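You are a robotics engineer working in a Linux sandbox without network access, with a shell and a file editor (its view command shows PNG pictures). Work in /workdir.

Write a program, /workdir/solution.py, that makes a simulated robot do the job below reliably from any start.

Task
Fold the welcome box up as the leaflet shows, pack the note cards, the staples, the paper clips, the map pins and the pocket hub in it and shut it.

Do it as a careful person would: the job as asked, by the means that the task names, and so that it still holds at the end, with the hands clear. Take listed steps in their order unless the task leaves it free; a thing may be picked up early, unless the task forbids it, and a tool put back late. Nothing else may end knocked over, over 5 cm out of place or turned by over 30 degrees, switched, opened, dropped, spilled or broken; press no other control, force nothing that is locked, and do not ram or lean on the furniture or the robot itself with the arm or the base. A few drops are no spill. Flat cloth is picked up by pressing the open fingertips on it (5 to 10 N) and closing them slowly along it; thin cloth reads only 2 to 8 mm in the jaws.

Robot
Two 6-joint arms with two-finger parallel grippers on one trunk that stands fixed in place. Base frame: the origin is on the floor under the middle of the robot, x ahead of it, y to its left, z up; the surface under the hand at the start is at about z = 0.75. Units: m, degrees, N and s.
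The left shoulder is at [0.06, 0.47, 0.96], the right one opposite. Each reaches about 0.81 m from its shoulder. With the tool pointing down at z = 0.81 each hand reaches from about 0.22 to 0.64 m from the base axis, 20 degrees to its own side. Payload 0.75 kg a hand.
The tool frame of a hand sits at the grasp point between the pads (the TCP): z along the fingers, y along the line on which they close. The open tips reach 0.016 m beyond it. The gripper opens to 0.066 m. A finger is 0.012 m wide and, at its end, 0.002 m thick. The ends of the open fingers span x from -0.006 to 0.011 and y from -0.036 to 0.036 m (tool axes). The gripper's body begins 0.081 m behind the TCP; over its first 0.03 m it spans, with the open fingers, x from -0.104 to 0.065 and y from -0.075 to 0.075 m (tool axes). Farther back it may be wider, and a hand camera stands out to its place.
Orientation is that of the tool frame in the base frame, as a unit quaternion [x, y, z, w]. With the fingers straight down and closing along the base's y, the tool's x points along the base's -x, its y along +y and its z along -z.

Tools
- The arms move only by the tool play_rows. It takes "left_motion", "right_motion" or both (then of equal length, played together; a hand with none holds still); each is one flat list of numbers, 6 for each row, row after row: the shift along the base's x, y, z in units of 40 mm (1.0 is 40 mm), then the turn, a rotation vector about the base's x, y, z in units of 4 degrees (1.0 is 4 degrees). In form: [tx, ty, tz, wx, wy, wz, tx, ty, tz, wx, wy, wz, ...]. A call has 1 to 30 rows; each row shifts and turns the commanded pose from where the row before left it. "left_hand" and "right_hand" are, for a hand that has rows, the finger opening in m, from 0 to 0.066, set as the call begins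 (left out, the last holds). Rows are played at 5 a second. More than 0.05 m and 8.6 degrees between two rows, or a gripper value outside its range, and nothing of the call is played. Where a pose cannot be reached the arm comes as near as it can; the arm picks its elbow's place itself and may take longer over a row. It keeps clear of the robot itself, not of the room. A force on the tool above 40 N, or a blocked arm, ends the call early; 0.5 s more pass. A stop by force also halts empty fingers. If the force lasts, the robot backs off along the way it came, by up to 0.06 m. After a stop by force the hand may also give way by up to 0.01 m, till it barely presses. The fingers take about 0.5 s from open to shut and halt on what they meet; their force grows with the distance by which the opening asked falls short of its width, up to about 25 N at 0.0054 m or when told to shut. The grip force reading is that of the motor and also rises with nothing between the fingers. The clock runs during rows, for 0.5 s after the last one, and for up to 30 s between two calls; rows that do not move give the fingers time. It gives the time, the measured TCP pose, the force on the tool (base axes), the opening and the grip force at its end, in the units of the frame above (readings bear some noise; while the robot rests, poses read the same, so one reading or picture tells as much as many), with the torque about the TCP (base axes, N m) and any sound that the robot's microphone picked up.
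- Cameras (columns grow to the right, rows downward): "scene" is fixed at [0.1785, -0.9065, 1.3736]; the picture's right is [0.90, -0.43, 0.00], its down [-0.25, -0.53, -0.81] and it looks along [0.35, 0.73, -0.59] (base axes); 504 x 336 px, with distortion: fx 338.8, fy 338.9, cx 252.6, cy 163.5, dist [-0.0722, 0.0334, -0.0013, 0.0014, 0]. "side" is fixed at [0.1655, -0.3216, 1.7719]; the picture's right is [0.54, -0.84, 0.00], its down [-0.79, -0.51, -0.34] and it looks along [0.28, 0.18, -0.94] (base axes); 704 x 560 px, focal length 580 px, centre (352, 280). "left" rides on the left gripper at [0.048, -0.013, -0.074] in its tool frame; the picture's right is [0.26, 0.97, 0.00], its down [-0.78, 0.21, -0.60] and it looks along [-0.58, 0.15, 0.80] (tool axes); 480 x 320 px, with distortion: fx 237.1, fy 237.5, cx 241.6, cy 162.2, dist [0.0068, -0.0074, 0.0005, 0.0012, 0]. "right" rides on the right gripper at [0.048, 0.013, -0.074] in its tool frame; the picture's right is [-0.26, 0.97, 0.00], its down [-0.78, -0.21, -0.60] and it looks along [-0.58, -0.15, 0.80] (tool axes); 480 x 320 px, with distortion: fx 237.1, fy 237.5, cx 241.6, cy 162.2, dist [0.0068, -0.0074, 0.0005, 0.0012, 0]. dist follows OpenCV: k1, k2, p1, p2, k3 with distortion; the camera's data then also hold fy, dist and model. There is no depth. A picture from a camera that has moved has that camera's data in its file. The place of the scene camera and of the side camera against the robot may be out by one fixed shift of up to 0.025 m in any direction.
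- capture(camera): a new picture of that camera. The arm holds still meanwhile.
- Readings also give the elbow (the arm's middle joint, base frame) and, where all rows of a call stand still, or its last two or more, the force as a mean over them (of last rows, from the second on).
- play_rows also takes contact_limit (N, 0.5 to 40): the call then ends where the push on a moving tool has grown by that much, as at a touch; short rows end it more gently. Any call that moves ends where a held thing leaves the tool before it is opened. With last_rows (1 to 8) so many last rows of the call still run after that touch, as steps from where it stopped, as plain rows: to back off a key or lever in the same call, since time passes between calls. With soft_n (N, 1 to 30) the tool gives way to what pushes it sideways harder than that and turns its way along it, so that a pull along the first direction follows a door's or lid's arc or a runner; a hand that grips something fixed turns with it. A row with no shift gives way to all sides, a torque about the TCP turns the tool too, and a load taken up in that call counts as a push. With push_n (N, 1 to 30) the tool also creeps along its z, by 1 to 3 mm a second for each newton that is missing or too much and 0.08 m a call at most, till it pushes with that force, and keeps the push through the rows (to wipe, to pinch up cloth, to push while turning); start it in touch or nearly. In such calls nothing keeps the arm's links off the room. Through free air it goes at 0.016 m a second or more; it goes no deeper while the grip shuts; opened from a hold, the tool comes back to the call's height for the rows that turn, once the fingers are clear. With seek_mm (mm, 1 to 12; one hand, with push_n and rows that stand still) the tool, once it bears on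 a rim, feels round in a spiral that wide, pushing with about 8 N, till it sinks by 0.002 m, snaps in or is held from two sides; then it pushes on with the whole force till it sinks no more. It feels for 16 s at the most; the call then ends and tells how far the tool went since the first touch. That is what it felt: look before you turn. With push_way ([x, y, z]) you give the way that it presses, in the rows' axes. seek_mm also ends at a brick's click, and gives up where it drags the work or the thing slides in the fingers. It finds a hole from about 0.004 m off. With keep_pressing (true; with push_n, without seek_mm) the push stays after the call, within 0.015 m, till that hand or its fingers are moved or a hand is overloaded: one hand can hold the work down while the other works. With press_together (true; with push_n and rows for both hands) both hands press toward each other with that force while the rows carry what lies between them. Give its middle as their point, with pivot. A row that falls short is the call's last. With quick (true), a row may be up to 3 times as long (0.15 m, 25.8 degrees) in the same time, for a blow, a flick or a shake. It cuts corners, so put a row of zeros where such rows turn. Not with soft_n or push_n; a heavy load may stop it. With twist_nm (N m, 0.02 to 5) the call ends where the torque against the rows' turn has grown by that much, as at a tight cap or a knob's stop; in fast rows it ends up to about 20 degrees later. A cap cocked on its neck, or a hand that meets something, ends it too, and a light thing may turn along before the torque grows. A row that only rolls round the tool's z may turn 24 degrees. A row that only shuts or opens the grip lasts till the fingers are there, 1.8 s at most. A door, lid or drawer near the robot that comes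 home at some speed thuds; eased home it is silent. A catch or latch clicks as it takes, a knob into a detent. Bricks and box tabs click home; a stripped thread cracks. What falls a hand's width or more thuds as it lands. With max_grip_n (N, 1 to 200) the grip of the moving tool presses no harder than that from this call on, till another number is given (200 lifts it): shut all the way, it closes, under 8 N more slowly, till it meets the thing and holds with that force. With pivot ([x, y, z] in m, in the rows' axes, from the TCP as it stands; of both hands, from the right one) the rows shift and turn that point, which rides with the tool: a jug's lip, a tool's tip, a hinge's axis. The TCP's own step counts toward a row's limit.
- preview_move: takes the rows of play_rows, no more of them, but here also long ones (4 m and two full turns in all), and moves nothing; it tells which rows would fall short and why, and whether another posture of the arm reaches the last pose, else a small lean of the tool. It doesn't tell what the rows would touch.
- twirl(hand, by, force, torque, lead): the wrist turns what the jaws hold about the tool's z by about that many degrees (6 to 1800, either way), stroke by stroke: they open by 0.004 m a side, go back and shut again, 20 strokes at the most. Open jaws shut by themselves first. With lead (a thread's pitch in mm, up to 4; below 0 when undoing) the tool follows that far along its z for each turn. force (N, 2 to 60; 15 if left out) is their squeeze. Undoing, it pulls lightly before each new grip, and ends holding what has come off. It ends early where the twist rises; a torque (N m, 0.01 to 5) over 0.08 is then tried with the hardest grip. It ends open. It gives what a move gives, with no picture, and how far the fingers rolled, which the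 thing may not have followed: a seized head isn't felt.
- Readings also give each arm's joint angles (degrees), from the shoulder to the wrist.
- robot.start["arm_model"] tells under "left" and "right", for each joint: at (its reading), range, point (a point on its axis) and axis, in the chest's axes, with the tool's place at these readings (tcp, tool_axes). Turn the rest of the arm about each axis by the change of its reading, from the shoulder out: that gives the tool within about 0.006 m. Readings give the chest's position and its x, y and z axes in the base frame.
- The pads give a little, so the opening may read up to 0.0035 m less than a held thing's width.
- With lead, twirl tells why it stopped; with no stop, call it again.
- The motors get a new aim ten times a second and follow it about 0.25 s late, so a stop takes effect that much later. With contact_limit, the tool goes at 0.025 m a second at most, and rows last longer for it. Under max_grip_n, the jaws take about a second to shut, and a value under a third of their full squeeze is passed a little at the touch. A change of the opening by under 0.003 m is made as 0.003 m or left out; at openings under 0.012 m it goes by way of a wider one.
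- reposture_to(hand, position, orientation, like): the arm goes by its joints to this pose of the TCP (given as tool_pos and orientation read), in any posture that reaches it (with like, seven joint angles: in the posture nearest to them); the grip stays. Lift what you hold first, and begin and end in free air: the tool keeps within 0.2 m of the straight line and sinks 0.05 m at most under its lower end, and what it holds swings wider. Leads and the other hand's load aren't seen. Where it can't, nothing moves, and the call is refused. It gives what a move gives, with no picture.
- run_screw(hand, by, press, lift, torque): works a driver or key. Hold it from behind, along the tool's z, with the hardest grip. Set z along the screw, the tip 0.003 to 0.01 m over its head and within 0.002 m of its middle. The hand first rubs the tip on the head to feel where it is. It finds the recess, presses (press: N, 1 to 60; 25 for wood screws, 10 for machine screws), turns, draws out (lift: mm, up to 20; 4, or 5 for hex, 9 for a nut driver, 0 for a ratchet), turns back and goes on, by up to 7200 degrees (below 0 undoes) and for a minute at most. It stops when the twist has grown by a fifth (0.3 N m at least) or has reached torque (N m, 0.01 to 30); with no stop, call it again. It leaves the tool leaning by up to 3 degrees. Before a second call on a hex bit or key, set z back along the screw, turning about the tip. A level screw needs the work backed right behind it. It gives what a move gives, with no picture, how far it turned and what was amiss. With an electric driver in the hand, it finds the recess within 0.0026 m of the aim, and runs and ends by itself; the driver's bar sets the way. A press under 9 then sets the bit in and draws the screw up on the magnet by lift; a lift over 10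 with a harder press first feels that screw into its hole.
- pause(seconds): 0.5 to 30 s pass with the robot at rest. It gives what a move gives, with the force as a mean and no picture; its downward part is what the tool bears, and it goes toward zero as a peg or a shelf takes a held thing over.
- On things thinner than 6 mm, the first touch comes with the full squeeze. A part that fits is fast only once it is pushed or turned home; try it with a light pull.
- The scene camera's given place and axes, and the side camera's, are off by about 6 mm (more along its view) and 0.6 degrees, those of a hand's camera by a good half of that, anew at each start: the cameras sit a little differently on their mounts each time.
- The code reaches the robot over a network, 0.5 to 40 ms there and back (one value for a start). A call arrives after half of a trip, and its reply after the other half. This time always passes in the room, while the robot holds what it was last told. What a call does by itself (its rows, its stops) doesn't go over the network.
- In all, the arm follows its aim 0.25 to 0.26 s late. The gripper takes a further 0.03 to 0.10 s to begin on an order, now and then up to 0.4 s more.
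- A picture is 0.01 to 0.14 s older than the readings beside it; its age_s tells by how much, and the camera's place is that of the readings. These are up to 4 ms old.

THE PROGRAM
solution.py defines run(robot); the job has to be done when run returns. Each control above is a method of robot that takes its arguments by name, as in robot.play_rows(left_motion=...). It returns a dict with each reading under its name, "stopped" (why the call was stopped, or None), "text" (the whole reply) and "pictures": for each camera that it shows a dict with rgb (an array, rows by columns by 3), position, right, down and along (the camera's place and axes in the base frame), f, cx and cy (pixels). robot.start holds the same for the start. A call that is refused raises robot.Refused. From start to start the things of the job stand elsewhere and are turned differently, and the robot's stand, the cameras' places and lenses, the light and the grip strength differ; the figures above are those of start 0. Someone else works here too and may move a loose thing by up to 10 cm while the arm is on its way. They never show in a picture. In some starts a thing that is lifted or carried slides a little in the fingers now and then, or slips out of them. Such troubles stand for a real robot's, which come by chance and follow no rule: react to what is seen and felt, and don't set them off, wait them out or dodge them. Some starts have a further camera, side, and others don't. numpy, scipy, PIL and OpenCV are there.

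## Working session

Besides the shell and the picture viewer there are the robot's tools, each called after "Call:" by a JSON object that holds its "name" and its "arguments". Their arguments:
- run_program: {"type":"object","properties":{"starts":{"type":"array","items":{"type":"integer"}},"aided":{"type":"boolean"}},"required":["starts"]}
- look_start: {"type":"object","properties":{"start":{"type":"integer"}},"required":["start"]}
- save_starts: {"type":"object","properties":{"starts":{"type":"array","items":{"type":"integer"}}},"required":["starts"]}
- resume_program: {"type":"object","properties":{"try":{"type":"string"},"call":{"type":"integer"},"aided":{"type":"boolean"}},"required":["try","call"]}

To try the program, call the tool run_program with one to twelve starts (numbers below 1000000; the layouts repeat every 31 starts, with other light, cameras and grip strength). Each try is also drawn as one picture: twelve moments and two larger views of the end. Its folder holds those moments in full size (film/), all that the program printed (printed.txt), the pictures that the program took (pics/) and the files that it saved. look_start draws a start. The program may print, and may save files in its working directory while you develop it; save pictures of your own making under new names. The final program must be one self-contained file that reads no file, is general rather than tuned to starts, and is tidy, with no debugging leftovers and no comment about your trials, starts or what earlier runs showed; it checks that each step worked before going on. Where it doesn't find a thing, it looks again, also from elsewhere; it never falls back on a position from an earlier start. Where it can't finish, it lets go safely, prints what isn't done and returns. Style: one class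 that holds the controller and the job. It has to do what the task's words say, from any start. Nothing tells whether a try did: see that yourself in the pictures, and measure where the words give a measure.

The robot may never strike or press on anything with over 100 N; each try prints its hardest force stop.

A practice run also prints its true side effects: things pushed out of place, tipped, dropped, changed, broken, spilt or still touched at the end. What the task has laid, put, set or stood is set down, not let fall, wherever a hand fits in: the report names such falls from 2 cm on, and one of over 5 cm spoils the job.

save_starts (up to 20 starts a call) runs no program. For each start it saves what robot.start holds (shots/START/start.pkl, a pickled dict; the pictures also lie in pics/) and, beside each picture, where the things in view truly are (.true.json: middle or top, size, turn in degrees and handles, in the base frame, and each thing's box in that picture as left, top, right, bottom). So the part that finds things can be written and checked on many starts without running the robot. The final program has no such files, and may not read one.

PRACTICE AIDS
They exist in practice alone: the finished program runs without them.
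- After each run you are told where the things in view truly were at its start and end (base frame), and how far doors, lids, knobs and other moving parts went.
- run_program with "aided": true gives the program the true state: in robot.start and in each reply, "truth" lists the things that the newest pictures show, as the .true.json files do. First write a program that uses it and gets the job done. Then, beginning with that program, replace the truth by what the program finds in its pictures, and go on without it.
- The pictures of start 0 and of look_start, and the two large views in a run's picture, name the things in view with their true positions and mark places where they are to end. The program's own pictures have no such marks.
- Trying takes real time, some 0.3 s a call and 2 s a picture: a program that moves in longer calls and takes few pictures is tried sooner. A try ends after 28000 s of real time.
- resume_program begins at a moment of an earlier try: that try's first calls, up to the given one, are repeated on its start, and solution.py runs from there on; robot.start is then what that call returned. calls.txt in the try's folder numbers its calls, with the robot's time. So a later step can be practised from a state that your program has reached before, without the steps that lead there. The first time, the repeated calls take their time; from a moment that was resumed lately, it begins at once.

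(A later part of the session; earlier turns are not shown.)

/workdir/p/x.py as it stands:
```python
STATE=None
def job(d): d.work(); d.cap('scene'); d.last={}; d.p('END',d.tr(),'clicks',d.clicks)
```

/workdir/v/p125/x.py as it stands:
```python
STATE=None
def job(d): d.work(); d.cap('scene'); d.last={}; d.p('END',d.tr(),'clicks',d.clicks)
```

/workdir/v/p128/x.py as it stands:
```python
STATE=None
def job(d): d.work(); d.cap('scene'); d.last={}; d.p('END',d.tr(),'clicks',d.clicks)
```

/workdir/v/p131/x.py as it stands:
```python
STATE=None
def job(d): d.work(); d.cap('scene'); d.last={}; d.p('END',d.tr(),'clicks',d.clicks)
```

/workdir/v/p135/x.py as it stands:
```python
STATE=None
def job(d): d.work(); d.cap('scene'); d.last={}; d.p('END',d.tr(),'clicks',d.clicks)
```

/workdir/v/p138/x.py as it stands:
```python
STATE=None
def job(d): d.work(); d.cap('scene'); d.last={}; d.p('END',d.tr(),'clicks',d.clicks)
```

Call:
{"name": "run_program", "arguments": {"starts": [402,380,374,394,358,360], "aided": true}}

```text
start 402: the program ran to its end; ended at 1831 s after 903 calls; force stops 1, the hardest at 43 N; side effects: none; picture: runs/140_start402/film.png
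truly, at the start (base frame, m): welcome box middle [0.332, -0.072, 0.751], turned 180.0 degrees; note cards middle [0.534, 0.36, 0.763], turned -50.0 degrees; welcome box inside top [0.332, -0.074, 0.753], turned 180.0 degrees; staples middle [0.448, 0.331, 0.762], turned 35.0 degrees; paper clips middle [0.49, 0.279, 0.764], turned 40.0 degrees; map pins middle [0.368, 0.275, 0.764], turned 33.0 degrees; pocket hub middle [0.411, 0.222, 0.762], turned 39.0 degrees; welcome box front wall middle [0.332, 0.034, 0.751], turned to -0.0 degrees (shut 90.0, open 0.0); welcome box wall top middle [0.332, 0.061, 0.751], turned to -0.0 degrees (shut 90.0, open 0.0); welcome box inner wall middle [0.332, 0.088, 0.751], turned to -0.0 degrees (shut 90.0, open 0.0); welcome box left front ear middle [0.458, 0.035, 0.751], turned to -0.0 degrees (shut 90.0, open 0.0); welcome box left side middle [0.458, -0.072, 0.751], turned to 0.0 degrees (shut 90.0, open 0.0); welcome box right front ear middle [0.206, 0.036, 0.751], turned to -0.0 degrees (shut 90.0, open 0.0); goods tray middle [0.455, 0.301, 0.754], turned -53.0 degrees; welcome box right side middle [0.206, -0.072, 0.751], turned to 0.0 degrees (shut 90.0, open 0.0); welcome box back wall middle [0.332, -0.178, 0.751], turned to -0.0 degrees (shut 90.0, open 0.0)
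truly, at the end (base frame, m): welcome box middle [0.4, 0.009, 0.751], turned -176.0 degrees; note cards middle [0.398, -0.001, 0.762], turned -86.0 degrees; welcome box inside top [0.4, 0.008, 0.753], turned -176.0 degrees; staples middle [0.34, 0.04, 0.761], turned -86.0 degrees; paper clips middle [0.449, 0.041, 0.763], turned 94.0 degrees; map pins middle [0.347, -0.034, 0.763], turned -84.0 degrees; pocket hub middle [0.457, -0.024, 0.761], turned 94.0 degrees; goods tray middle [0.455, 0.301, 0.754], turned -53.0 degrees; welcome box wall top middle [0.394, 0.088, 0.799], turned to 93.9 degrees (shut 90.0, open 0.0); welcome box front wall middle [0.394, 0.091, 0.776], turned to 89.4 degrees (shut 90.0, open 0.0); welcome box right front ear middle [0.323, 0.082, 0.775], turned to 89.6 degrees (shut 90.0, open 0.0); welcome box inner wall middle [0.394, 0.084, 0.775], turned to 85.2 degrees (shut 90.0, open 0.0); welcome box right back ear middle [0.333, -0.075, 0.775], turned to 89.5 degrees (shut 90.0, open 0.0); welcome box lid flap middle [0.395, 0.079, 0.774], turned to 84.9 degrees (shut 90.0, open 0.0); welcome box left front ear middle [0.466, 0.093, 0.775], turned to 89.6 degrees (shut 90.0, open 0.0); welcome box back wall middle [0.407, -0.073, 0.776], turned to 87.6 degrees (shut 90.0, open 0.0)
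truly, parts that move: welcome box front wall turns from 90 (shut) to 0 (open) degrees: -0 at the start, -3.5 to 90.8 on the way, 89.4 at the end; welcome box wall top turns from 90 (shut) to 0 (open) degrees: -0 at the start, -0 to 98.9 on the way, 93.9 at the end; welcome box inner wall turns from 90 (shut) to 0 (open) degrees: -0 at the start, -1.1 to 109.1 on the way, 85.2 at the end; welcome box left front ear turns from 90 (shut) to 0 (open) degrees: -0 at the start, -62.1 to 147.5 on the way, 89.6 at the end; welcome box left side turns from 90 (shut) to 0 (open) degrees: 0 at the start, 0 to 155.6 on the way, 91.4 at the end; welcome box right front ear turns from 90 (shut) to 0 (open) degrees: -0 at the start, -73 to 147.8 on the way, 89.6 at the end; welcome box right side turns from 90 (shut) to 0 (open) degrees: 0 at the start, 0 to 159.1 on the way, 91.4 at the end; welcome box back wall turns from 90 (shut) to 0 (open) degrees: -0 at the start, -1.6 to 90.6 on the way, 87.6 at the end

start 380: the program ran to its end; ended at 2251 s after 1039 calls; force stops 0; side effects: none; picture: runs/140_start380/film.png
truly, at the start (base frame, m): welcome box middle [0.523, -0.32, 0.751], turned 163.0 degrees; note cards middle [0.388, 0.188, 0.763], turned -4.0 degrees; welcome box inside top [0.522, -0.321, 0.753], turned 163.0 degrees; staples middle [0.35, 0.106, 0.762], turned 81.0 degrees; paper clips middle [0.416, 0.1, 0.764], turned 86.0 degrees; map pins middle [0.334, 0.01, 0.764], turned 79.0 degrees; pocket hub middle [0.402, 0.004, 0.762], turned 85.0 degrees; goods tray middle [0.376, 0.091, 0.754], turned -7.0 degrees; welcome box right front ear middle [0.435, -0.18, 0.751], turned to -0.0 degrees (shut 90.0, open 0.0); welcome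 box right side middle [0.403, -0.282, 0.751], turned to 0.0 degrees (shut 90.0, open 0.0); welcome box right back ear middle [0.371, -0.383, 0.751], turned to 0.0 degrees (shut 90.0, open 0.0); welcome box front wall middle [0.554, -0.219, 0.751], turned to -0.0 degrees (shut 90.0, open 0.0); welcome box wall top middle [0.562, -0.193, 0.751], turned to -0.0 degrees (shut 90.0, open 0.0); welcome box inner wall middle [0.57, -0.167, 0.751], turned to -0.0 degrees (shut 90.0, open 0.0); welcome box back wall middle [0.491, -0.421, 0.751], turned to -0.0 degrees (shut 90.0, open 0.0); welcome box right lid wing middle [0.35, -0.485, 0.751], turned to 0.0 degrees (shut 90.0, open 0.0)
truly, at the end (base frame, m): welcome box middle [0.376, -0.194, 0.751], turned -10.0 degrees; note cards middle [0.381, -0.186, 0.762], turned 76.0 degrees; welcome box inside top [0.377, -0.193, 0.753], turned -10.0 degrees; staples middle [0.425, -0.239, 0.761], turned 77.0 degrees; paper clips middle [0.316, -0.21, 0.763], turned -100.0 degrees; map pins middle [0.44, -0.173, 0.763], turned -104.0 degrees; pocket hub middle [0.331, -0.15, 0.761], turned -101.0 degrees; welcome box wall top middle [0.363, -0.272, 0.799], turned to 91.4 degrees (shut 90.0, open 0.0); welcome box front wall middle [0.363, -0.275, 0.776], turned to 89.4 degrees (shut 90.0, open 0.0); welcome box inner wall middle [0.364, -0.268, 0.776], turned to 87.8 degrees (shut 90.0, open 0.0); welcome box lid flap middle [0.365, -0.263, 0.778], turned to 86.5 degrees (shut 90.0, open 0.0); welcome box left front ear middle [0.293, -0.259, 0.775], turned to 89.6 degrees (shut 90.0, open 0.0); welcome box lid middle [0.378, -0.187, 0.799], turned to 93.2 degrees (shut 90.0, open 0.0); welcome box left lid wing middle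 [0.283, -0.174, 0.78], turned to 93.9 degrees (shut 90.0, open 0.0); welcome box left side middle [0.277, -0.177, 0.776], turned to 91.6 degrees (shut 90.0, open 0.0); welcome box right lid wing middle [0.47, -0.206, 0.78], turned to 97.5 degrees (shut 90.0, open 0.0)
truly, parts that move: welcome box right front ear turns from 90 (shut) to 0 (open) degrees: -0 at the start, -72.6 to 147.5 on the way, 89.6 at the end; welcome box right side turns from 90 (shut) to 0 (open) degrees: 0 at the start, 0 to 160.3 on the way, 91.6 at the end; welcome box right back ear turns from 90 (shut) to 0 (open) degrees: 0 at the start, -72.6 to 152.7 on the way, 89.5 at the end; welcome box front wall turns from 90 (shut) to 0 (open) degrees: -0 at the start, -2 to 90.8 on the way, 89.4 at the end; welcome box wall top turns from 90 (shut) to 0 (open) degrees: -0 at the start, -0.1 to 98.5 on the way, 91.4 at the end; welcome box inner wall turns from 90 (shut) to 0 (open) degrees: -0 at the start, -1 to 109.9 on the way, 87.8 at the end; welcome box back wall turns from 90 (shut) to 0 (open) degrees: -0 at the start, -1.2 to 90.6 on the way, 87.4 at the end; welcome box right lid wing turns from 90 (shut) to 0 (open) degrees: 0 at the start, 0 to 165 on the way, 97.5 at the end

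start 374: the program ran to its end; ended at 2139 s after 1000 calls; force stops 0; side effects: none; picture: runs/140_start374/film.png
truly, at the start (base frame, m): welcome box middle [0.461, -0.253, 0.751], turned 168.0 degrees; note cards middle [0.412, 0.079, 0.763], turned 119.0 degrees; welcome box inside top [0.461, -0.254, 0.753], turned 168.0 degrees; staples middle [0.502, 0.091, 0.762], turned -156.0 degrees; paper clips middle [0.472, 0.15, 0.764], turned -151.0 degrees; map pins middle [0.591, 0.129, 0.764], turned -158.0 degrees; pocket hub middle [0.56, 0.19, 0.762], turned -152.0 degrees; welcome box right front ear middle [0.361, -0.121, 0.751], turned to -0.0 degrees (shut 90.0, open 0.0); welcome box right side middle [0.338, -0.226, 0.751], turned to 0.0 degrees (shut 90.0, open 0.0); welcome box front wall middle [0.484, -0.149, 0.751], turned to -0.0 degrees (shut 90.0, open 0.0); welcome box wall top middle [0.489, -0.122, 0.751], turned to -0.0 degrees (shut 90.0, open 0.0); welcome box inner wall middle [0.495, -0.096, 0.751], turned to -0.0 degrees (shut 90.0, open 0.0); welcome box right back ear middle [0.316, -0.328, 0.751], turned to 0.0 degrees (shut 90.0, open 0.0); welcome box back wall middle [0.438, -0.356, 0.751], turned to -0.0 degrees (shut 90.0, open 0.0)
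truly, at the end (base frame, m): welcome box middle [0.336, -0.097, 0.751], turned 179.0 degrees; note cards middle [0.333, -0.106, 0.762], turned 88.0 degrees; staples middle [0.279, -0.068, 0.761], turned 91.0 degrees; paper clips middle [0.393, -0.071, 0.763], turned -88.0 degrees; map pins middle [0.281, -0.142, 0.763], turned 85.0 degrees; pocket hub middle [0.393, -0.137, 0.761], turned 89.0 degrees; welcome box back wall middle [0.334, -0.179, 0.776], turned to 87.5 degrees (shut 90.0, open 0.0); welcome box left back ear middle [0.408, -0.176, 0.775], turned to 90.4 degrees (shut 90.0, open 0.0); welcome box right back ear middle [0.261, -0.173, 0.775], turned to 90.3 degrees (shut 90.0, open 0.0); welcome box lid middle [0.336, -0.104, 0.799], turned to 93.0 degrees (shut 90.0, open 0.0); welcome box left lid wing middle [0.431, -0.103, 0.78], turned to 97.5 degrees (shut 90.0, open 0.0); welcome box right lid wing middle [0.242, -0.098, 0.78], turned to 98.2 degrees (shut 90.0, open 0.0); welcome box left side middle [0.437, -0.099, 0.776], turned to 91.6 degrees (shut 90.0, open 0.0); welcome box right side middle [0.235, -0.094, 0.776], turned to 91.6 degrees (shut 90.0, open 0.0); goods tray middle [0.5, 0.125, 0.754], turned 114.0 degrees; welcome box wall top middle [0.338, -0.018, 0.799], turned to 93.5 degrees (shut 90.0, open 0.0)
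truly, parts that move: welcome box right front ear turns from 90 (shut) to 0 (open) degrees: -0 at the start, -73.2 to 148 on the way, 89.6 at the end; welcome box right side turns from 90 (shut) to 0 (open) degrees: 0 at the start, 0 to 158.7 on the way, 91.6 at the end; welcome box front wall turns from 90 (shut) to 0 (open) degrees: -0 at the start, -4.2 to 90.7 on the way, 89.4 at the end; welcome box wall top turns from 90 (shut) to 0 (open) degrees: -0 at the start, -0.1 to 98.7 on the way, 93.5 at the end; welcome box inner wall turns from 90 (shut) to 0 (open) degrees: -0 at the start, -0.9 to 109.6 on the way, 85.7 at the end; welcome box right back ear turns from 90 (shut) to 0 (open) degrees: 0 at the start, -73.1 to 154.2 on the way, 90.3 at the end; welcome box back wall turns from 90 (shut) to 0 (open) degrees: -0 at the start, -1.2 to 90.6 on the way, 87.5 at the end; welcome box right lid wing turns from 90 (shut) to 0 (open) degrees: 0 at the start, 0 to 166.4 on the way, 98.2 at the end

start 394: the program ran to its end; ended at 2261 s after 1096 calls; force stops 0; side effects: none; picture: runs/140_start394/film.png
truly, at the start (base frame, m): welcome box middle [0.484, -0.188, 0.751], turned 180.0 degrees; note cards middle [0.609, 0.23, 0.763], turned -52.0 degrees; welcome box inside top [0.484, -0.19, 0.753], turned 180.0 degrees; staples middle [0.522, 0.203, 0.762], turned 33.0 degrees; paper clips middle [0.562, 0.15, 0.764], turned 38.0 degrees; map pins middle [0.441, 0.15, 0.764], turned 31.0 degrees; pocket hub middle [0.482, 0.096, 0.762], turned 37.0 degrees; welcome box right front ear middle [0.359, -0.08, 0.751], turned to -0.0 degrees (shut 90.0, open 0.0); welcome box right side middle [0.359, -0.188, 0.751], turned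 to 0.0 degrees (shut 90.0, open 0.0); welcome box front wall middle [0.485, -0.083, 0.751], turned to -0.0 degrees (shut 90.0, open 0.0); welcome box wall top middle [0.485, -0.055, 0.751], turned to -0.0 degrees (shut 90.0, open 0.0); welcome box inner wall middle [0.485, -0.028, 0.751], turned to -0.0 degrees (shut 90.0, open 0.0); goods tray middle [0.529, 0.173, 0.754], turned -55.0 degrees; welcome box right back ear middle [0.358, -0.293, 0.751], turned to 0.0 degrees (shut 90.0, open 0.0); welcome box back wall middle [0.484, -0.294, 0.751], turned to -0.0 degrees (shut 90.0, open 0.0); welcome box left front ear middle [0.611, -0.082, 0.751], turned to -0.0 degrees (shut 90.0, open 0.0)
truly, at the end (base frame, m): welcome box middle [0.383, -0.088, 0.751], turned -180.0 degrees; note cards middle [0.38, -0.102, 0.762], turned -88.0 degrees; welcome box inside top [0.383, -0.09, 0.753], turned -180.0 degrees; staples middle [0.327, -0.057, 0.761], turned -90.0 degrees; paper clips middle [0.436, -0.06, 0.763], turned 88.0 degrees; map pins middle [0.332, -0.133, 0.763], turned 91.0 degrees; pocket hub middle [0.442, -0.124, 0.761], turned -90.0 degrees; welcome box right back ear middle [0.309, -0.167, 0.775], turned to 89.5 degrees (shut 90.0, open 0.0); welcome box back wall middle [0.383, -0.171, 0.776], turned to 87.5 degrees (shut 90.0, open 0.0); welcome box left back ear middle [0.457, -0.166, 0.775], turned to 89.5 degrees (shut 90.0, open 0.0); welcome box lid middle [0.383, -0.095, 0.796], turned to 94.9 degrees (shut 90.0, open 0.0); welcome box right lid wing middle [0.288, -0.093, 0.778], turned to 95.1 degrees (shut 90.0, open 0.0); goods tray middle [0.533, 0.169, 0.754], turned -55.0 degrees; welcome box right side middle [0.282, -0.088, 0.776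], turned to 91.6 degrees (shut 90.0, open 0.0); welcome box left lid wing middle [0.478, -0.093, 0.778], turned to 94.9 degrees (shut 90.0, open 0.0); welcome box left side middle [0.484, -0.088, 0.776], turned to 91.6 degrees (shut 90.0, open 0.0)
truly, parts that move: welcome box right front ear turns from 90 (shut) to 0 (open) degrees: -0 at the start, -58.5 to 147.4 on the way, 89.6 at the end; welcome box right side turns from 90 (shut) to 0 (open) degrees: 0 at the start, 0 to 154 on the way, 91.6 at the end; welcome box front wall turns from 90 (shut) to 0 (open) degrees: -0 at the start, -4.2 to 90.8 on the way, 89.4 at the end; welcome box wall top turns from 90 (shut) to 0 (open) degrees: -0 at the start, -0.1 to 98.6 on the way, 90.1 at the end; welcome box inner wall turns from 90 (shut) to 0 (open) degrees: -0 at the start, -0.9 to 109.9 on the way, 89.1 at the end; welcome box right back ear turns from 90 (shut) to 0 (open) degrees: 0 at the start, -58.5 to 153.6 on the way, 89.5 at the end; welcome box back wall turns from 90 (shut) to 0 (open) degrees: -0 at the start, -0.9 to 90.6 on the way, 87.5 at the end; welcome box left front ear turns from 90 (shut) to 0 (open) degrees: -0 at the start, -60.2 to 147.2 on the way, 89.6 at the end

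start 358: the program ran to its end; ended at 2031 s after 1018 calls; force stops 1, the hardest at 40 N; side effects: none; picture: runs/140_start358/film.png
truly, at the start (base frame, m): welcome box middle [0.42, -0.274, 0.751], turned -8.0 degrees; note cards middle [0.579, 0.179, 0.763], turned -97.0 degrees; welcome box inside top [0.42, -0.272, 0.753], turned -8.0 degrees; staples middle [0.499, 0.221, 0.762], turned -12.0 degrees; paper clips middle [0.49, 0.156, 0.764], turned -7.0 degrees; map pins middle [0.404, 0.241, 0.764], turned -14.0 degrees; pocket hub middle [0.395, 0.174, 0.762], turned -8.0 degrees; welcome box left back ear middle [0.31, -0.152, 0.751], turned to 0.0 degrees (shut 90.0, open 0.0); welcome box left lid wing middle [0.334, -0.051, 0.751], turned to 0.0 degrees (shut 90.0, open 0.0); welcome box left side middle [0.295, -0.256, 0.751], turned to 0.0 degrees (shut 90.0, open 0.0); welcome box back wall middle [0.434, -0.169, 0.751], turned to -0.0 degrees (shut 90.0, open 0.0); welcome box lid middle [0.448, -0.07, 0.751], turned to 0.0 degrees (shut 90.0, open 0.0); welcome box lid flap middle [0.462, 0.025, 0.751], turned to 0.0 degrees (shut 90.0, open 0.0); goods tray middle [0.483, 0.196, 0.754], turned -100.0 degrees; welcome box left front ear middle [0.28, -0.363, 0.751], turned to -0.0 degrees (shut 90.0, open 0.0); welcome box front wall middle [0.405, -0.379, 0.751], turned to -0.0 degrees (shut 90.0, open 0.0)
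truly, at the end (base frame, m): welcome box middle [0.404, 0.004, 0.751], turned 175.0 degrees; note cards middle [0.403, -0.003, 0.762], turned -95.0 degrees; welcome box inside top [0.404, 0.003, 0.753], turned 175.0 degrees; staples middle [0.35, 0.027, 0.761], turned -97.0 degrees; paper clips middle [0.459, 0.03, 0.763], turned -94.0 degrees; map pins middle [0.345, -0.032, 0.763], turned 85.0 degrees; pocket hub middle [0.456, -0.035, 0.761], turned 85.0 degrees; goods tray middle [0.483, 0.196, 0.754], turned -100.0 degrees; welcome box right front ear middle [0.339, 0.088, 0.775], turned to 89.6 degrees (shut 90.0, open 0.0); welcome box wall top middle [0.41, 0.083, 0.799], turned to 92.4 degrees (shut 90.0, open 0.0); welcome box front wall middle [0.41, 0.086, 0.776], turned to 89.4 degrees (shut 90.0, open 0.0); welcome box inner wall middle [0.41, 0.079, 0.776], turned to 86.8 degrees (shut 90.0, open 0.0); welcome box back wall middle [0.397, -0.078, 0.776], turned to 87.4 degrees (shut 90.0, open 0.0); welcome box lid flap middle [0.409, 0.075, 0.778], turned to 86.5 degrees (shut 90.0, open 0.0); welcome box right back ear middle [0.324, -0.068, 0.775], turned to 89.5 degrees (shut 90.0, open 0.0); welcome box left back ear middle [0.471, -0.08, 0.775], turned to 89.5 degrees (shut 90.0, open 0.0)
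truly, parts that move: welcome box left back ear turns from 90 (shut) to 0 (open) degrees: 0 at the start, -72.9 to 153.9 on the way, 89.5 at the end; welcome box left lid wing turns from 90 (shut) to 0 (open) degrees: 0 at the start, 0 to 162.3 on the way, 95.5 at the end; welcome box left side turns from 90 (shut) to 0 (open) degrees: 0 at the start, 0 to 160.8 on the way, 91 at the end; welcome box back wall turns from 90 (shut) to 0 (open) degrees: -0 at the start, -3.2 to 90.6 on the way, 87.4 at the end; welcome box lid turns from 90 (shut) to 0 (open) degrees: 0 at the start, -1.7 to 93.2 on the way, 93.2 at the end; welcome box lid flap turns from 90 (shut) to 0 (open) degrees: 0 at the start, 0 to 117.4 on the way, 86.5 at the end; welcome box left front ear turns from 90 (shut) to 0 (open) degrees: -0 at the start, -72.5 to 146.7 on the way, 89.6 at the end; welcome box front wall turns from 90 (shut) to 0 (open) degrees: -0 at the start, -0.2 to 90.8 on the way, 89.4 at the end

start 360: the program ran to its end; ended at 2103 s after 1024 calls; force stops 0; side effects: none; picture: runs/140_start360/film.png
truly, at the start (base frame, m): welcome box middle [0.393, -0.211, 0.751], turned -173.0 degrees; note cards middle [0.71, 0.206, 0.763], turned -55.0 degrees; welcome box inside top [0.393, -0.212, 0.753], turned -173.0 degrees; staples middle [0.622, 0.185, 0.762], turned 30.0 degrees; paper clips middle [0.658, 0.13, 0.764], turned 35.0 degrees; map pins middle [0.537, 0.138, 0.764], turned 28.0 degrees; pocket hub middle [0.574, 0.081, 0.762], turned 34.0 degrees; welcome box right front ear middle [0.256, -0.118, 0.751], turned to -0.0 degrees (shut 90.0, open 0.0); welcome box wall top middle [0.377, -0.078, 0.751], turned to -0.0 degrees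 (shut 90.0, open 0.0); welcome box inner wall middle [0.374, -0.052, 0.751], turned to -0.0 degrees (shut 90.0, open 0.0); welcome box front wall middle [0.381, -0.105, 0.751], turned to -0.0 degrees (shut 90.0, open 0.0); welcome box right side middle [0.268, -0.225, 0.751], turned to 0.0 degrees (shut 90.0, open 0.0); welcome box left front ear middle [0.505, -0.089, 0.751], turned to -0.0 degrees (shut 90.0, open 0.0); welcome box right back ear middle [0.28, -0.33, 0.751], turned to 0.0 degrees (shut 90.0, open 0.0); welcome box back wall middle [0.405, -0.316, 0.751], turned to -0.0 degrees (shut 90.0, open 0.0); welcome box left side middle [0.518, -0.196, 0.751], turned to 0.0 degrees (shut 90.0, open 0.0)
truly, at the end (base frame, m): welcome box middle [0.376, -0.019, 0.751], turned -179.0 degrees; note cards middle [0.377, -0.029, 0.762], turned -89.0 degrees; welcome box inside top [0.376, -0.021, 0.753], turned -179.0 degrees; staples middle [0.319, 0.017, 0.761], turned -89.0 degrees; paper clips middle [0.429, 0.008, 0.763], turned -89.0 degrees; map pins middle [0.323, -0.06, 0.763], turned -89.0 degrees; pocket hub middle [0.434, -0.053, 0.761], turned -88.0 degrees; welcome box right back ear middle [0.304, -0.099, 0.775], turned to 89.5 degrees (shut 90.0, open 0.0); welcome box back wall middle [0.378, -0.102, 0.776], turned to 87.6 degrees (shut 90.0, open 0.0); box leaflet middle [0.685, -0.36, 0.883], turned -95.0 degrees; welcome box left back ear middle [0.452, -0.096, 0.775], turned to 89.4 degrees (shut 90.0, open 0.0); welcome box wall top middle [0.374, 0.06, 0.799], turned to 92.7 degrees (shut 90.0, open 0.0); welcome box front wall middle [0.374, 0.063, 0.776], turned to 89.4 degrees (shut 90.0, open 0.0); welcome box right front ear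 middle [0.303, 0.058, 0.775], turned to 89.6 degrees (shut 90.0, open 0.0); welcome box inner wall middle [0.374, 0.056, 0.776], turned to 86.5 degrees (shut 90.0, open 0.0); welcome box lid flap middle [0.374, 0.051, 0.773], turned to 84.8 degrees (shut 90.0, open 0.0)
truly, parts that move: welcome box right front ear turns from 90 (shut) to 0 (open) degrees: -0 at the start, -71.2 to 147.5 on the way, 89.6 at the end; welcome box wall top turns from 90 (shut) to 0 (open) degrees: -0 at the start, -0.1 to 98.8 on the way, 92.7 at the end; welcome box inner wall turns from 90 (shut) to 0 (open) degrees: -0 at the start, -0.9 to 111 on the way, 86.5 at the end; welcome box front wall turns from 90 (shut) to 0 (open) degrees: -0 at the start, -3.7 to 90.8 on the way, 89.4 at the end; welcome box right side turns from 90 (shut) to 0 (open) degrees: 0 at the start, 0 to 158.1 on the way, 91.6 at the end; welcome box left front ear turns from 90 (shut) to 0 (open) degrees: -0 at the start, -51.8 to 146.9 on the way, 89.6 at the end; welcome box right back ear turns from 90 (shut) to 0 (open) degrees: 0 at the start, -71.2 to 154.5 on the way, 89.5 at the end; welcome box back wall turns from 90 (shut) to 0 (open) degrees: -0 at the start, -1 to 90.6 on the way, 87.6 at the end
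```

```bash
cd /workdir; cp v/xfull.py p/x.py; for s in 402 380 374 394 358 360; do echo == $s; sed '/MARK packing the pocket/,$d' runs/140_start$s/out.txt | grep -a "TROUBLE\|STOP\|draw\|EXC" | cut -c1-150; sed -n '/MARK packing the pocket/,$p' runs/140_start$s/out.txt | cut -c1-190; done
```

```text
== 402
496 STOP row 10 (right hand):  43 N 
MARK packing the pocket hub 826 t 1699.6
828 spot s 0.78 -0.9 1.1 0.2 in [ 57. -25.  11.] 90 t0
draw staples left -1 12
837 look l  47 0.79 err -0.5 0.6 0.1 wt-4 iw+5 rfe-3 lfe-4 @ 0.4 0.016 182 
839 spot s 0.71 0.1 1.9 -0.8 in [ 58. -37.  11.] 90 t0
slot staples 12.1
draw staples left -1 12
848 look l  49 0.77 err -0.4 0.3 0.1 wt-4 iw+5 rfe-3 lfe-4 @ 0.402 0.007 184 
850 spot pc 0.76 0.8 1.3 -0.5 in [-51. -28.  13.] 90 t0
slot paper clips 1.1
after in [ 57. -36.  11.] 90 t0 in [-51. -28.  13.] 90 t0
shut right -9
seat calls 6
lid 94 0.99 0.36
MARK shutting the lid 900 t 1822.3
END @ 0.4 0.009 184  fw=89 wt=94 iw=85 lfe=90 rfe=90 bw=88 lf=85 rbe=90 in [ 58. -35.  11.] 90 t0 in [-51. -28.  13.] 90 t0
real 2201 cpu 114 sim 1831.5 calls 903
== 380
MARK packing the pocket hub 932 t 2007.1
shift to [ 0.416 -0.295] 192
941 look r  34 0.68 err 0.0 0.6 -0.2 rs-3 ls-3 lfe-4 @ 0.417 -0.293 192 
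shift to [ 0.369 -0.203] 352
951 look r  45 0.78 err 0.8 2.3 0.1 ls-3 lfe-4 @ 0.373 -0.207 351  bw=34
954 spot s 0.73 0.6 0.8 1.0 in [ 55. -38.  11.] 86 t0
draw staples right -1 12
963 look r  50 0.80 err 0.4 1.8 0.2 rs-3 ls-3 lfe-4 @ 0.374 -0.218 350 
shift to [ 0.372 -0.187] 350
972 look r  47 0.75 err 0.1 1.7 0.3 ls-3 lfe-4 @ 0.378 -0.198 347 
975 spot s 0.75 0.5 1.8 1.2 in [ 55. -39.  11.] 86 t0
slot staples 12.1
draw staples right -1 12
984 look r  48 0.77 err 0.4 1.0 0.5 rs-3 ls-3 lfe-4 @ 0.379 -0.189 349 
986 spot pc 0.69 -0.4 0.7 -0.1 in [-56. -27.  13.] 90 t0
slot paper clips -1.1
after in [ 55. -39.  11.] 86 t0 in [-56. -27.  13.] 90 t0
shut left -9
seat calls 6
lid 92 0.99 0.39
MARK shutting the lid 1036 t 2242.7
END @ 0.376 -0.194 350  rs=92 fw=89 wt=91 iw=88 rlw=98 l=93 lf=86 llw=94 ls=92 lfe=90 in [ 56. -36.  11.] 87 t0 in [-57. -26.  13.] 90 t0
real 2936 cpu 472 sim 2250.9 calls 1039
== 374
830 TROUBLE the left arm stopped pack/pack/look/look/sight/peer/travel/play
913 TROUBLE the left arm stopped pack/pack/look/look/sight/peer/travel/play
MARK packing the pocket hub 919 t 1978.3
922 spot s 0.70 -0.6 0.3 0.6 in [ 61. -30.  11.] 91 t0
draw staples left -1 12
933 look r  43 0.75 err -1.4 -0.4 0.4 wt-4 iw+4 ls-3 lbe+3 @ 0.337 -0.1 179 
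935 spot s 0.70 -1.1 0.7 0.6 in [ 61. -32.  11.] 92 t0
slot staples 6.8
draw staples left -1 7
946 look r  40 0.72 err -0.4 -0.3 0.1 wt-4 iw+4 ls-3 lbe+3 @ 0.337 -0.1 179 
948 spot pc 0.71 -0.9 0.4 -0.7 in [-57. -26.  13.] 94 t0
slot paper clips -1.0
after in [ 58. -28.  11.] 92 t0 in [-57. -26.  13.] 94 t0
shut right -8
seat calls 6
lid 93 0.99 0.39
MARK shutting the lid 997 t 2131.3
END @ 0.336 -0.097 179  rs=92 wt=94 rbe=90 bw=88 rlw=98 l=93 llw=98 lbe=90 ls=92 in [ 58. -27.  11.] 92 t0 in [-56. -27.  13.] 93 t0
real 2506 cpu 146 sim 2138.6 calls 1000
== 394
907 TROUBLE the staples slipped pack/pack/carry
MARK packing the pocket hub 998 t 2081.2
shift to [ 0.386 -0.081] 180
1008 look r  27 0.69 err 0.6 1.7 0.8 rs-3 rfe-4 ls-3 lfe-4 @ 0.386 -0.087 178 
1010 spot pc 0.73 1.1 3.0 1.1 in [-56. -32.  13.] 88 t0
draw paper clips right -1 12
1019 look r  38 0.75 err -0.6 -0.7 0.2 rs-3 rfe-4 ls-3 lfe-4 @ 0.386 -0.087 178 
1021 spot s 0.71 -1.4 0.5 -0.4 in [ 56. -32.  11.] 90 t0
slot staples 6.9
draw staples right -1 7
1030 look r  40 0.68 err -1.7 0.5 0.2 l+4 lf+3 rs-3 @ 0.385 -0.091 179 
1030 look r  40 0.67 err -1.4 0.5 0.2 l+4 lf+3 rs-3 @ 0.385 -0.091 179 
1032 spot pc 0.69 1.4 3.0 0.5 in [-55. -42.  13.] 88 t0
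slot paper clips 16.9
draw paper clips right -1 17
1041 look r  39 0.73 err 0.1 0.2 0.3 rs-3 rfe-4 ls-3 lfe-4 @ 0.385 -0.091 179 
after in [ 56. -31.  11.] 90 t0 in [-53. -30.  13.] 89 t0
shut right -9
seat calls 7
lid 93 0.83 0.41
MARK shutting the lid 1093 t 2254.6
END @ 0.383 -0.088 180  rs=92 rbe=90 bw=88 ls=92 rlw=95 l=95 llw=95 lbe=90 in [ 56. -31.  11.] 90 t0 in [-53. -28.  13.] 88 t0
real 2639 cpu 152 sim 2261.4 calls 1096
== 358
297 STOP row 3 (right hand):  40 N 
MARK packing the pocket hub 948 t 1901.6
950 spot pc 0.74 0.5 -1.5 -0.7 in [-53. -30.  13.] 90 t0
draw paper clips left -1 12
961 look r  33 0.64 err -0.0 -1.6 0.1 rs-3 @ 0.404 0.003 175 
961 look r  33 0.64 err -0.0 -1.6 0.1 rs-3 @ 0.404 0.003 175 
963 spot s 0.73 0.1 -5.8 0.3 in [ 56. -19.  11.] 88 t0
slot staples -12.1
965 spot pc 0.72 0.4 -1.1 0.3 in [-53. -31.  13.] 90 t0
slot paper clips 3.1
after in [ 56. -18.  11.] 88 t0 in [-53. -31.  13.] 90 t0
shut right -9
seat calls 6
lid 92 0.99 0.36
MARK shutting the lid 1015 t 2021.9
END @ 0.404 0.004 175  lbe=90 bw=87 lf=86 fw=89 iw=87 wt=92 rfe=90 rbe=90 in [ 55. -18.  11.] 88 t0 in [-53. -30.  13.] 91 t0
real 2424 cpu 129 sim 2031.2 calls 1018
== 360
MARK packing the pocket hub 943 t 1945.8
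shift to [ 0.374 -0.029] 180
953 look r  49 0.79 err 0.3 0.7 -0.1 wt-3 iw+4 rs-3 rfe-3 @ 0.376 -0.024 181  bw=37
955 spot s 0.74 1.0 2.0 -1.0 in [ 58. -25.  11.] 90 t0
draw staples left -1 12
966 look r  30 0.61 err 0.1 0.6 -0.4 wt-3 lf-4 rs-3 @ 0.376 -0.024 181 
966 look r  30 0.61 err 0.1 0.6 -0.4 wt-3 lf-4 rs-3 @ 0.376 -0.024 181 
968 spot s 0.70 0.9 -3.8 0.7 in [ 55. -37.  11.] 90 t0
slot staples 6.0
970 spot pc 0.77 1.0 1.0 -0.3 in [-54. -27.  13.] 90 t0
slot paper clips 0.0
after in [ 55. -38.  11.] 90 t0 in [-54. -27.  13.] 90 t0
shut right -8
seat calls 8
lid 94 0.91 0.37
MARK shutting the lid 1021 t 2095.4
END @ 0.376 -0.019 181  rfe=90 wt=93 iw=86 fw=89 rbe=90 bw=88 lf=85 lbe=89 in [ 56. -37.  11.] 90 t0 in [-54. -26.  13.] 90 t0
real 2524 cpu 134 sim 2103.2 calls 1024
```

```bash
cd /workdir; ls; ls v | tail -30; wc -l p/*.py; cat fin
```

```text
__pycache__
ed.py
fin
lib.py
m1.py
m2.py
m3.py
m4.py
m7.py
m8.py
mk
mm
mock.py
o
oo
p
pics
runs
shots
show.py
solution.py
src
start0
t1.py
t10.py
t11.py
t12.py
t13.py
t14.py
t15.py
t16.py
t17.py
t18.py
t19.py
t2.py
t20.py
t21.py
t22.py
t23.py
t24.py
t25.py
t26.py
t27.py
t28.py
t29.py
t3.py
t30.py
t31.py
t32.py
t33.py
t34.py
t35.py
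t36.py
t37.py
t38.py
t39.py
t4.py
t40.py
t41.py
t42.py
t43.py
t44.py
t44b.py
t45.py
t46.py
t47.py
t48.py
t49.py
t5.py
t50.py
t51.py
t52.py
t53.py
t54.py
t55.py
t56.py
t57.py
t58.py
t59.py
t6.py
t60.py
t61.py
t62.py
t63.py
t7.py
t70.py
t71.py
t8.py
t9.py
v
wrap.py
st8LID.pkl
st8MAP.pkl
st8NOT.pkl
st8PAP.pkl
st8POC.pkl
st8SID.pkl
st8STA.pkl
st9BAC.pkl
st9BLA.pkl
st9EAR.pkl
st9FRO.pkl
st9LID.pkl
st9MAP.pkl
st9NOT.pkl
st9PAP.pkl
st9POC.pkl
st9SID.pkl
st9STA.pkl
t55.txt
tips.pkl
trackres.pkl
trackset.pkl
views0.pkl
views20.pkl
views8.pkl
viewsB20.pkl
viewsB6.pkl
xfirst.py
xfull.py
xlid.py
   331 p/1geom.py
   247 p/1see.py
   296 p/2arm.py
   228 p/3see.py
   280 p/4job.py
   101 p/5front.py
   171 p/6lid.py
   189 p/7pack.py
    63 p/8run.py
   110 p/dev.py
     2 p/x.py
  2018 total
#!/usr/bin/env python3
import glob,re,sys,py_compile
t=''.join(open(f).read() for f in sorted(glob.glob('/workdir/p/[0-9]*.py')))
t=''.join(l for l in t.splitlines(True) if not re.match(r'\s*self\.(p\(|note\(|mark\(|light\b|score\b)',l))
t=t.replace('''class Trouble(Exception):
    """A step can't be done or didn't work."""
''','')
t=t.replace('''            except Trouble as trouble:
                self.back_off()''','''            except Trouble:
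                self.back_off()''')
t=re.sub(r'\bTrouble\b','RuntimeError',t)
t=re.sub(r'\n{4,}','\n\n\n',t).rstrip()+'\n\n\ndef run(robot):\n    BoxPacker(robot).work()\n'
sys.path.insert(0,'/workdir'); from wrap import rewrap; t=rewrap(t)
out=sys.argv[1] if sys.argv[1:] else '/workdir/solution.py'
open(out,'w').write(t); py_compile.compile(out,doraise=True)
L=t.splitlines(); print(len(L),'lines; >120:',sum(len(l)>120 for l in L),'>140:',sum(len(l)>140 for l in L))
```

```bash
cd /workdir; diff -r v/p138 p | head -300; echo ------; diff -r v/p135 v/p138 | head -150
```

```text
diff -r v/p138/6lid.py p/6lid.py
136c136
<         self.let_go(hand, 0.025)
---
>         self.let_go(hand)
140c140
<     def seat_lid(self, way):
---
>     def seat_lid(self):
142,144c142,144
<         self.move(way.hand, *[self.straddle(way, -0.022, z, 1, 0.03) for z in (0.075, 0.052)], speed=0.04, opening=0.03)
<         self.press(way.hand, 7)
<         self.let_go(way.hand)
---
>         if hold := self.best(self.holds_at([(0, -0.05, 0.052)]), self.over, [[0.02], [0.01]], 0.02):
>             self.hold_down(hold, 5)
>             self.let_go(hold.hand)
166d165
<         self.seat_lid(way.tuck)
167a167,168
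>         with suppress(Trouble):
>             self.persist(self.seat_lid, attempts=1)
diff -r v/p138/7pack.py p/7pack.py
126,131c126,130
<     def draw_inward(self, name):
<         """Draws one of the goods that lies too far off for a grip toward the tray's middle, pressing on its top."""
<         top = apply(self.goods[name], self.size[name] * (0, 0, 1))
<         slide = 0.04 * unit((self.tray[:3, 3] - top) * (1, 1, 0))
<         way = self.best(self.holds_at([apply(inverse(self.place), top)]), lambda hold, s: pose(s * slide) @ self.over(hold, 0.012), [[0], [1]], 0.02)
<         if not way or norm(top - SHOULDER[way.hand]) < 0.65:
---
>     def draw(self, name, slide):
>         """Slides one of the goods with the fingertips pressed on its top."""
>         top = apply(inverse(self.place) @ self.goods[name], self.size[name] * (0, 0, 1))
>         way = self.best(self.holds_at([top]), lambda hold, s: pose(s * slide) @ self.over(hold, 0.004), [[0], [1]], 0.02)
>         if not way:
132a132
>         self.p("draw", name, way.hand, round(way.score), round(1000 * norm(slide)))
134,136c134
<         self.note(way.hand, "pressed")
<         self.move(way.hand, pose(slide) @ way.down, speed=0.03)
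<         self.note(way.hand, "drawn")
---
>         self.move(way.hand, pose(slide) @ way.down, speed=0.02, force=2 * unit(slide) - (0, 0, 5))
138d135
<         self.seek(name)
152a150,152
>         elif min(norm(self.goods[name][:3, 3] - shoulder) for shoulder in SHOULDER.values()) > 0.65:  # too far for a grip
>             self.draw(name, 0.035 * unit((self.tray - self.goods[name])[:3, 3] * (1, 1, 0)))
>             self.seek(name)
154c154
<             self.draw_inward(name)
---
>             raise Trouble(f"no grip on the {name} leads into the box")
176a177,189
> 
>     def clear_slot(self):
>         """With the box where it is to be shut, slides back those of the goods that lie where the flap has to go in."""
>         self.arrange(self.shut_way)
>         for name in (name for name, good in GOODS.items() if good.berth[1] < 0):
>             berth, hand = self.berths(name)[0], nearer_hand(self.place)
>             around = apply(berth, list(product((-0.05, 0, 0.04), (-0.025, 0.025), [0.02])))
>             found = self.spot(self.peer(hand, berth[:3, 3], 0.28, self.place[:3, 3], wanted=around), name, berth, 0.02)
>             ahead = 0 if found is None else (berth - found)[:3, 3] @ berth[:3, 0]
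>             self.p("slot", name, round(1000 * ahead, 1))
>             if ahead > 0.006:
>                 self.draw(name, ahead * berth[:3, 0])
>                 self.look(hand)
diff -r v/p138/8run.py p/8run.py
39a40,44
>     def close_up(self):
>         with suppress(Trouble):
>             self.persist(self.clear_slot, "back wall", "lid", attempts=2)
>         self.persist(self.shut, "back wall", "lid", "lid flap")
> 
46c51
<         steps["shutting the lid"] = partial(self.persist, self.shut, "back wall", "lid", "lid flap")
---
>         steps["shutting the lid"] = self.close_up
diff -r v/p138/dev.py p/dev.py
77c77
<         if name==s.now: s.p(s.n,'spot',short(name),f'{s.score:.2f}',name in s.fresh and f is not None and s.perr(f,s.item(name)),s.inbox(name))
---
>         if s.now in(name,'slot'): s.p(s.n,'spot',short(name),f'{s.score:.2f}',name in s.fresh and f is not None and s.perr(f,s.item(name)),s.inbox(name))
84a85,92
>     def clear_slot(s):
>         s.now='slot'; s.mark()
>         if getattr(s,'spoil',0):
>             s.spoil=0; s.arrange(s.shut_way); k='staples' if s.n%3 else 'paper clips'; b=s.berths(k)[0]; h=nearer_hand(s.place)
>             s.spot(s.peer(h,b[:3,3],0.28,s.place[:3,3]),k,b,0.02); s.draw(k,-0.012*b[:3,0]); s.look(h)
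>         super().clear_slot(); s.p('after',s.inbox('staples'),s.inbox('paper clips'))
>     def seat_lid(s):
>         s.mark(); n=s.n; super().seat_lid(); s.p('seat calls',s.n-n)
------
diff -r v/p135/6lid.py v/p138/6lid.py
136c136
<         self.let_go(hand)
---
>         self.let_go(hand, 0.025)
139a140,145
>     def seat_lid(self, way):
>         """Presses the lid flush, now that the back wall is free to lean as it will."""
>         self.move(way.hand, *[self.straddle(way, -0.022, z, 1, 0.03) for z in (0.075, 0.052)], speed=0.04, opening=0.03)
>         self.press(way.hand, 7)
>         self.let_go(way.hand)
> 
159a166
>         self.seat_lid(way.tuck)
diff -r v/p135/7pack.py v/p138/7pack.py
125a126,139
>     def draw_inward(self, name):
>         """Draws one of the goods that lies too far off for a grip toward the tray's middle, pressing on its top."""
>         top = apply(self.goods[name], self.size[name] * (0, 0, 1))
>         slide = 0.04 * unit((self.tray[:3, 3] - top) * (1, 1, 0))
>         way = self.best(self.holds_at([apply(inverse(self.place), top)]), lambda hold, s: pose(s * slide) @ self.over(hold, 0.012), [[0], [1]], 0.02)
>         if not way or norm(top - SHOULDER[way.hand]) < 0.65:
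>             raise Trouble(f"the {name} can't be reached")
>         self.hold_down(way, 5)
>         self.note(way.hand, "pressed")
>         self.move(way.hand, pose(slide) @ way.down, speed=0.03)
>         self.note(way.hand, "drawn")
>         self.let_go(way.hand)
>         self.seek(name)
> 
131,133c145,147
<             if all(norm(T[:3, 3] - there[:3, 3]) > 0.065 for other, there in self.goods.items() if other != name):
<                 onward = [grip.cost - 0.6 * ease(joints_for(grip.hand, berth @ grip.grip))
<                           for grip, berth in product(self.packing_grips(name, T), self.berths(name))]
---
>             free = all(norm(T[:3, 3] - there[:3, 3]) > 0.065 for other, there in self.goods.items() if other != name)
>             if grips := free and self.packing_grips(name, T):
>                 onward = [grip.cost - 0.6 * ease(joints_for(grip.hand, berth @ grip.grip)) for grip, berth in product(grips, self.berths(name))]
136,140c150,154
<         way = spots and self.carry_way(name, self.grips(self.goods[name], range(0, 360, 90 if self.size[name][0] < 0.06 else 180), 42),
<                                        [(cost - min(costs), T) for cost, T in zip(costs, spots)])
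<         if not way:
<             raise Trouble(f"the {name} can't be reached")
<         self.carry(name, way)
---
>         grips = self.grips(self.goods[name], range(0, 360, 90 if self.size[name][0] < 0.06 else 180), 42)
>         if way := spots and self.carry_way(name, grips, [(cost - min(costs), T) for cost, T in zip(costs, spots)]):
>             self.carry(name, way)
>         else:
>             self.draw_inward(name)
```

```bash
cd /workdir; ./fin && cp solution.py v/clean141.py && rm -rf v/p141 && cp -r p v/p141; grep -nE "truth|self\.p\(|self\.note|self\.mark|open\(|pickle|imwrite|spoil|TODO" solution.py; python3 -m pyflakes solution.py 2>&1 | head; grep -n "^class \|^def run" solution.py; tail -85 solution.py
```

```text
1970 lines; >120: 1 >140: 0
python3.13: No module named pyflakes
601:class BoxPacker:
1969:def run(robot):
        try:
            way = self.packing_way(name)
        except RuntimeError:
            self.bring_nearer(name)
            way = self.packing_way(name)
        self.carry(name, way)
        if self.spot(self.look(way.hand), name, way.goal, 0.02) is None or not self.is_packed(name):
            raise RuntimeError(f"the {name} didn't come to lie in the box")

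    def clear_slot(self):
        """With the box where it is to be shut, slides back those of the goods that lie where the flap has to go in."""
        self.arrange(self.shut_way)
        for name in (name for name, good in GOODS.items() if good.berth[1] < 0):
            berth, hand = self.berths(name)[0], nearer_hand(self.place)
            around = apply(berth, list(product((-0.05, 0, 0.04), (-0.025, 0.025), [0.02])))
            found = self.spot(self.peer(hand, berth[:3, 3], 0.28, self.place[:3, 3], wanted=around), name, berth, 0.02)
            ahead = 0 if found is None else (berth - found)[:3, 3] @ berth[:3, 0]
            if ahead > 0.006:
                self.draw(name, ahead * berth[:3, 0])
                self.look(hand)

    # ------------------------------------------------------------------ the job

    def back_off(self):
        """Takes the load off both hands, opens them a little and draws them out of the work."""
        for hand in sorted(SHOULDER, key=lambda hand: -self.arm[hand].force[2]):
            if self.arm[hand].command is not None and self.aim(hand)[2, 3] < TABLE + 0.16:
                with suppress(RuntimeError):
                    self.stay(hand, 3, opening=self.opening(hand) + 0.012, max_grip_n=200, force=(0, 0, 0))
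                back = self.aim(hand) @ pose((0, 0, -0.05))
                gap = self.furniture_room(apply(back, hand_points(WIDE)[1]))
                with suppress(RuntimeError):
                    self.move(hand, pose((np.clip(0.01 - gap, 0, 0.06) * (back[0, 3] < 0.42), 0, 0)) @ back, speed=0.05)
                with suppress(RuntimeError):
                    self.let_go(hand, 0.04)

    def persist(self, step, *names, states=({},), attempts=4):
        """Does a step; after trouble it backs off, looks at the box and the named panels, and tries again."""
        for attempt in range(attempts):
            try:
                if attempt:
                    self.look(nearer_hand(self.place), *names, states=states)
                return step()
            except RuntimeError:
                self.back_off()
                if attempt == attempts - 1:
                    raise

    def build_front(self):
        self.persist(self.raise_front, "front wall", "wall top")
        self.persist(self.seat_front, states=(RAISED, SPRUNG, LOCKED))

    def build_back(self):
        self.fold_pair("lid wing", 91.5, 95)
        self.persist(lambda: self.fold("lid flap", 50, 58), "lid flap")
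        self.persist(self.lift_lid, "back wall", "lid")
        self.persist(self.raise_back, "back wall", "lid")

    def close_up(self):
        with suppress(RuntimeError):
            self.persist(self.clear_slot, "back wall", "lid", attempts=2)
        self.persist(self.shut, "back wall", "lid", "lid flap")

    def work(self):
        """Does the steps in their order; where one fails for good, it lets go and tells what is left."""
        steps = {"finding the blank": self.survey, "raising the sides": lambda: self.fold_pair("side", 86.5, 92),
                 "turning the ears in": self.turn_ears, "locking the front wall": self.build_front,
                 "raising the back wall": self.build_back}
        steps |= {f"packing the {name}": partial(self.persist, partial(self.pack, name), "back wall", "lid", attempts=6)
                  for name in GOODS}
        steps["shutting the lid"] = self.close_up
        try:
            for what in list(steps):
                steps[what]()
                del steps[what]
        except (RuntimeError, ValueError) as trouble:
            print(f"Not done: {', '.join(steps)}; {trouble}.")
            self.back_off()
        for hand in SHOULDER:
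            with suppress(RuntimeError):
                self.park(hand)


def run(robot):
    BoxPacker(robot).work()
```

```bash
cd /workdir; cmp solution.py v/clean141.py && echo same; ls runs | tail -5
```

```text
same
140_start360
140_start374
140_start380
140_start394
140_start402
```

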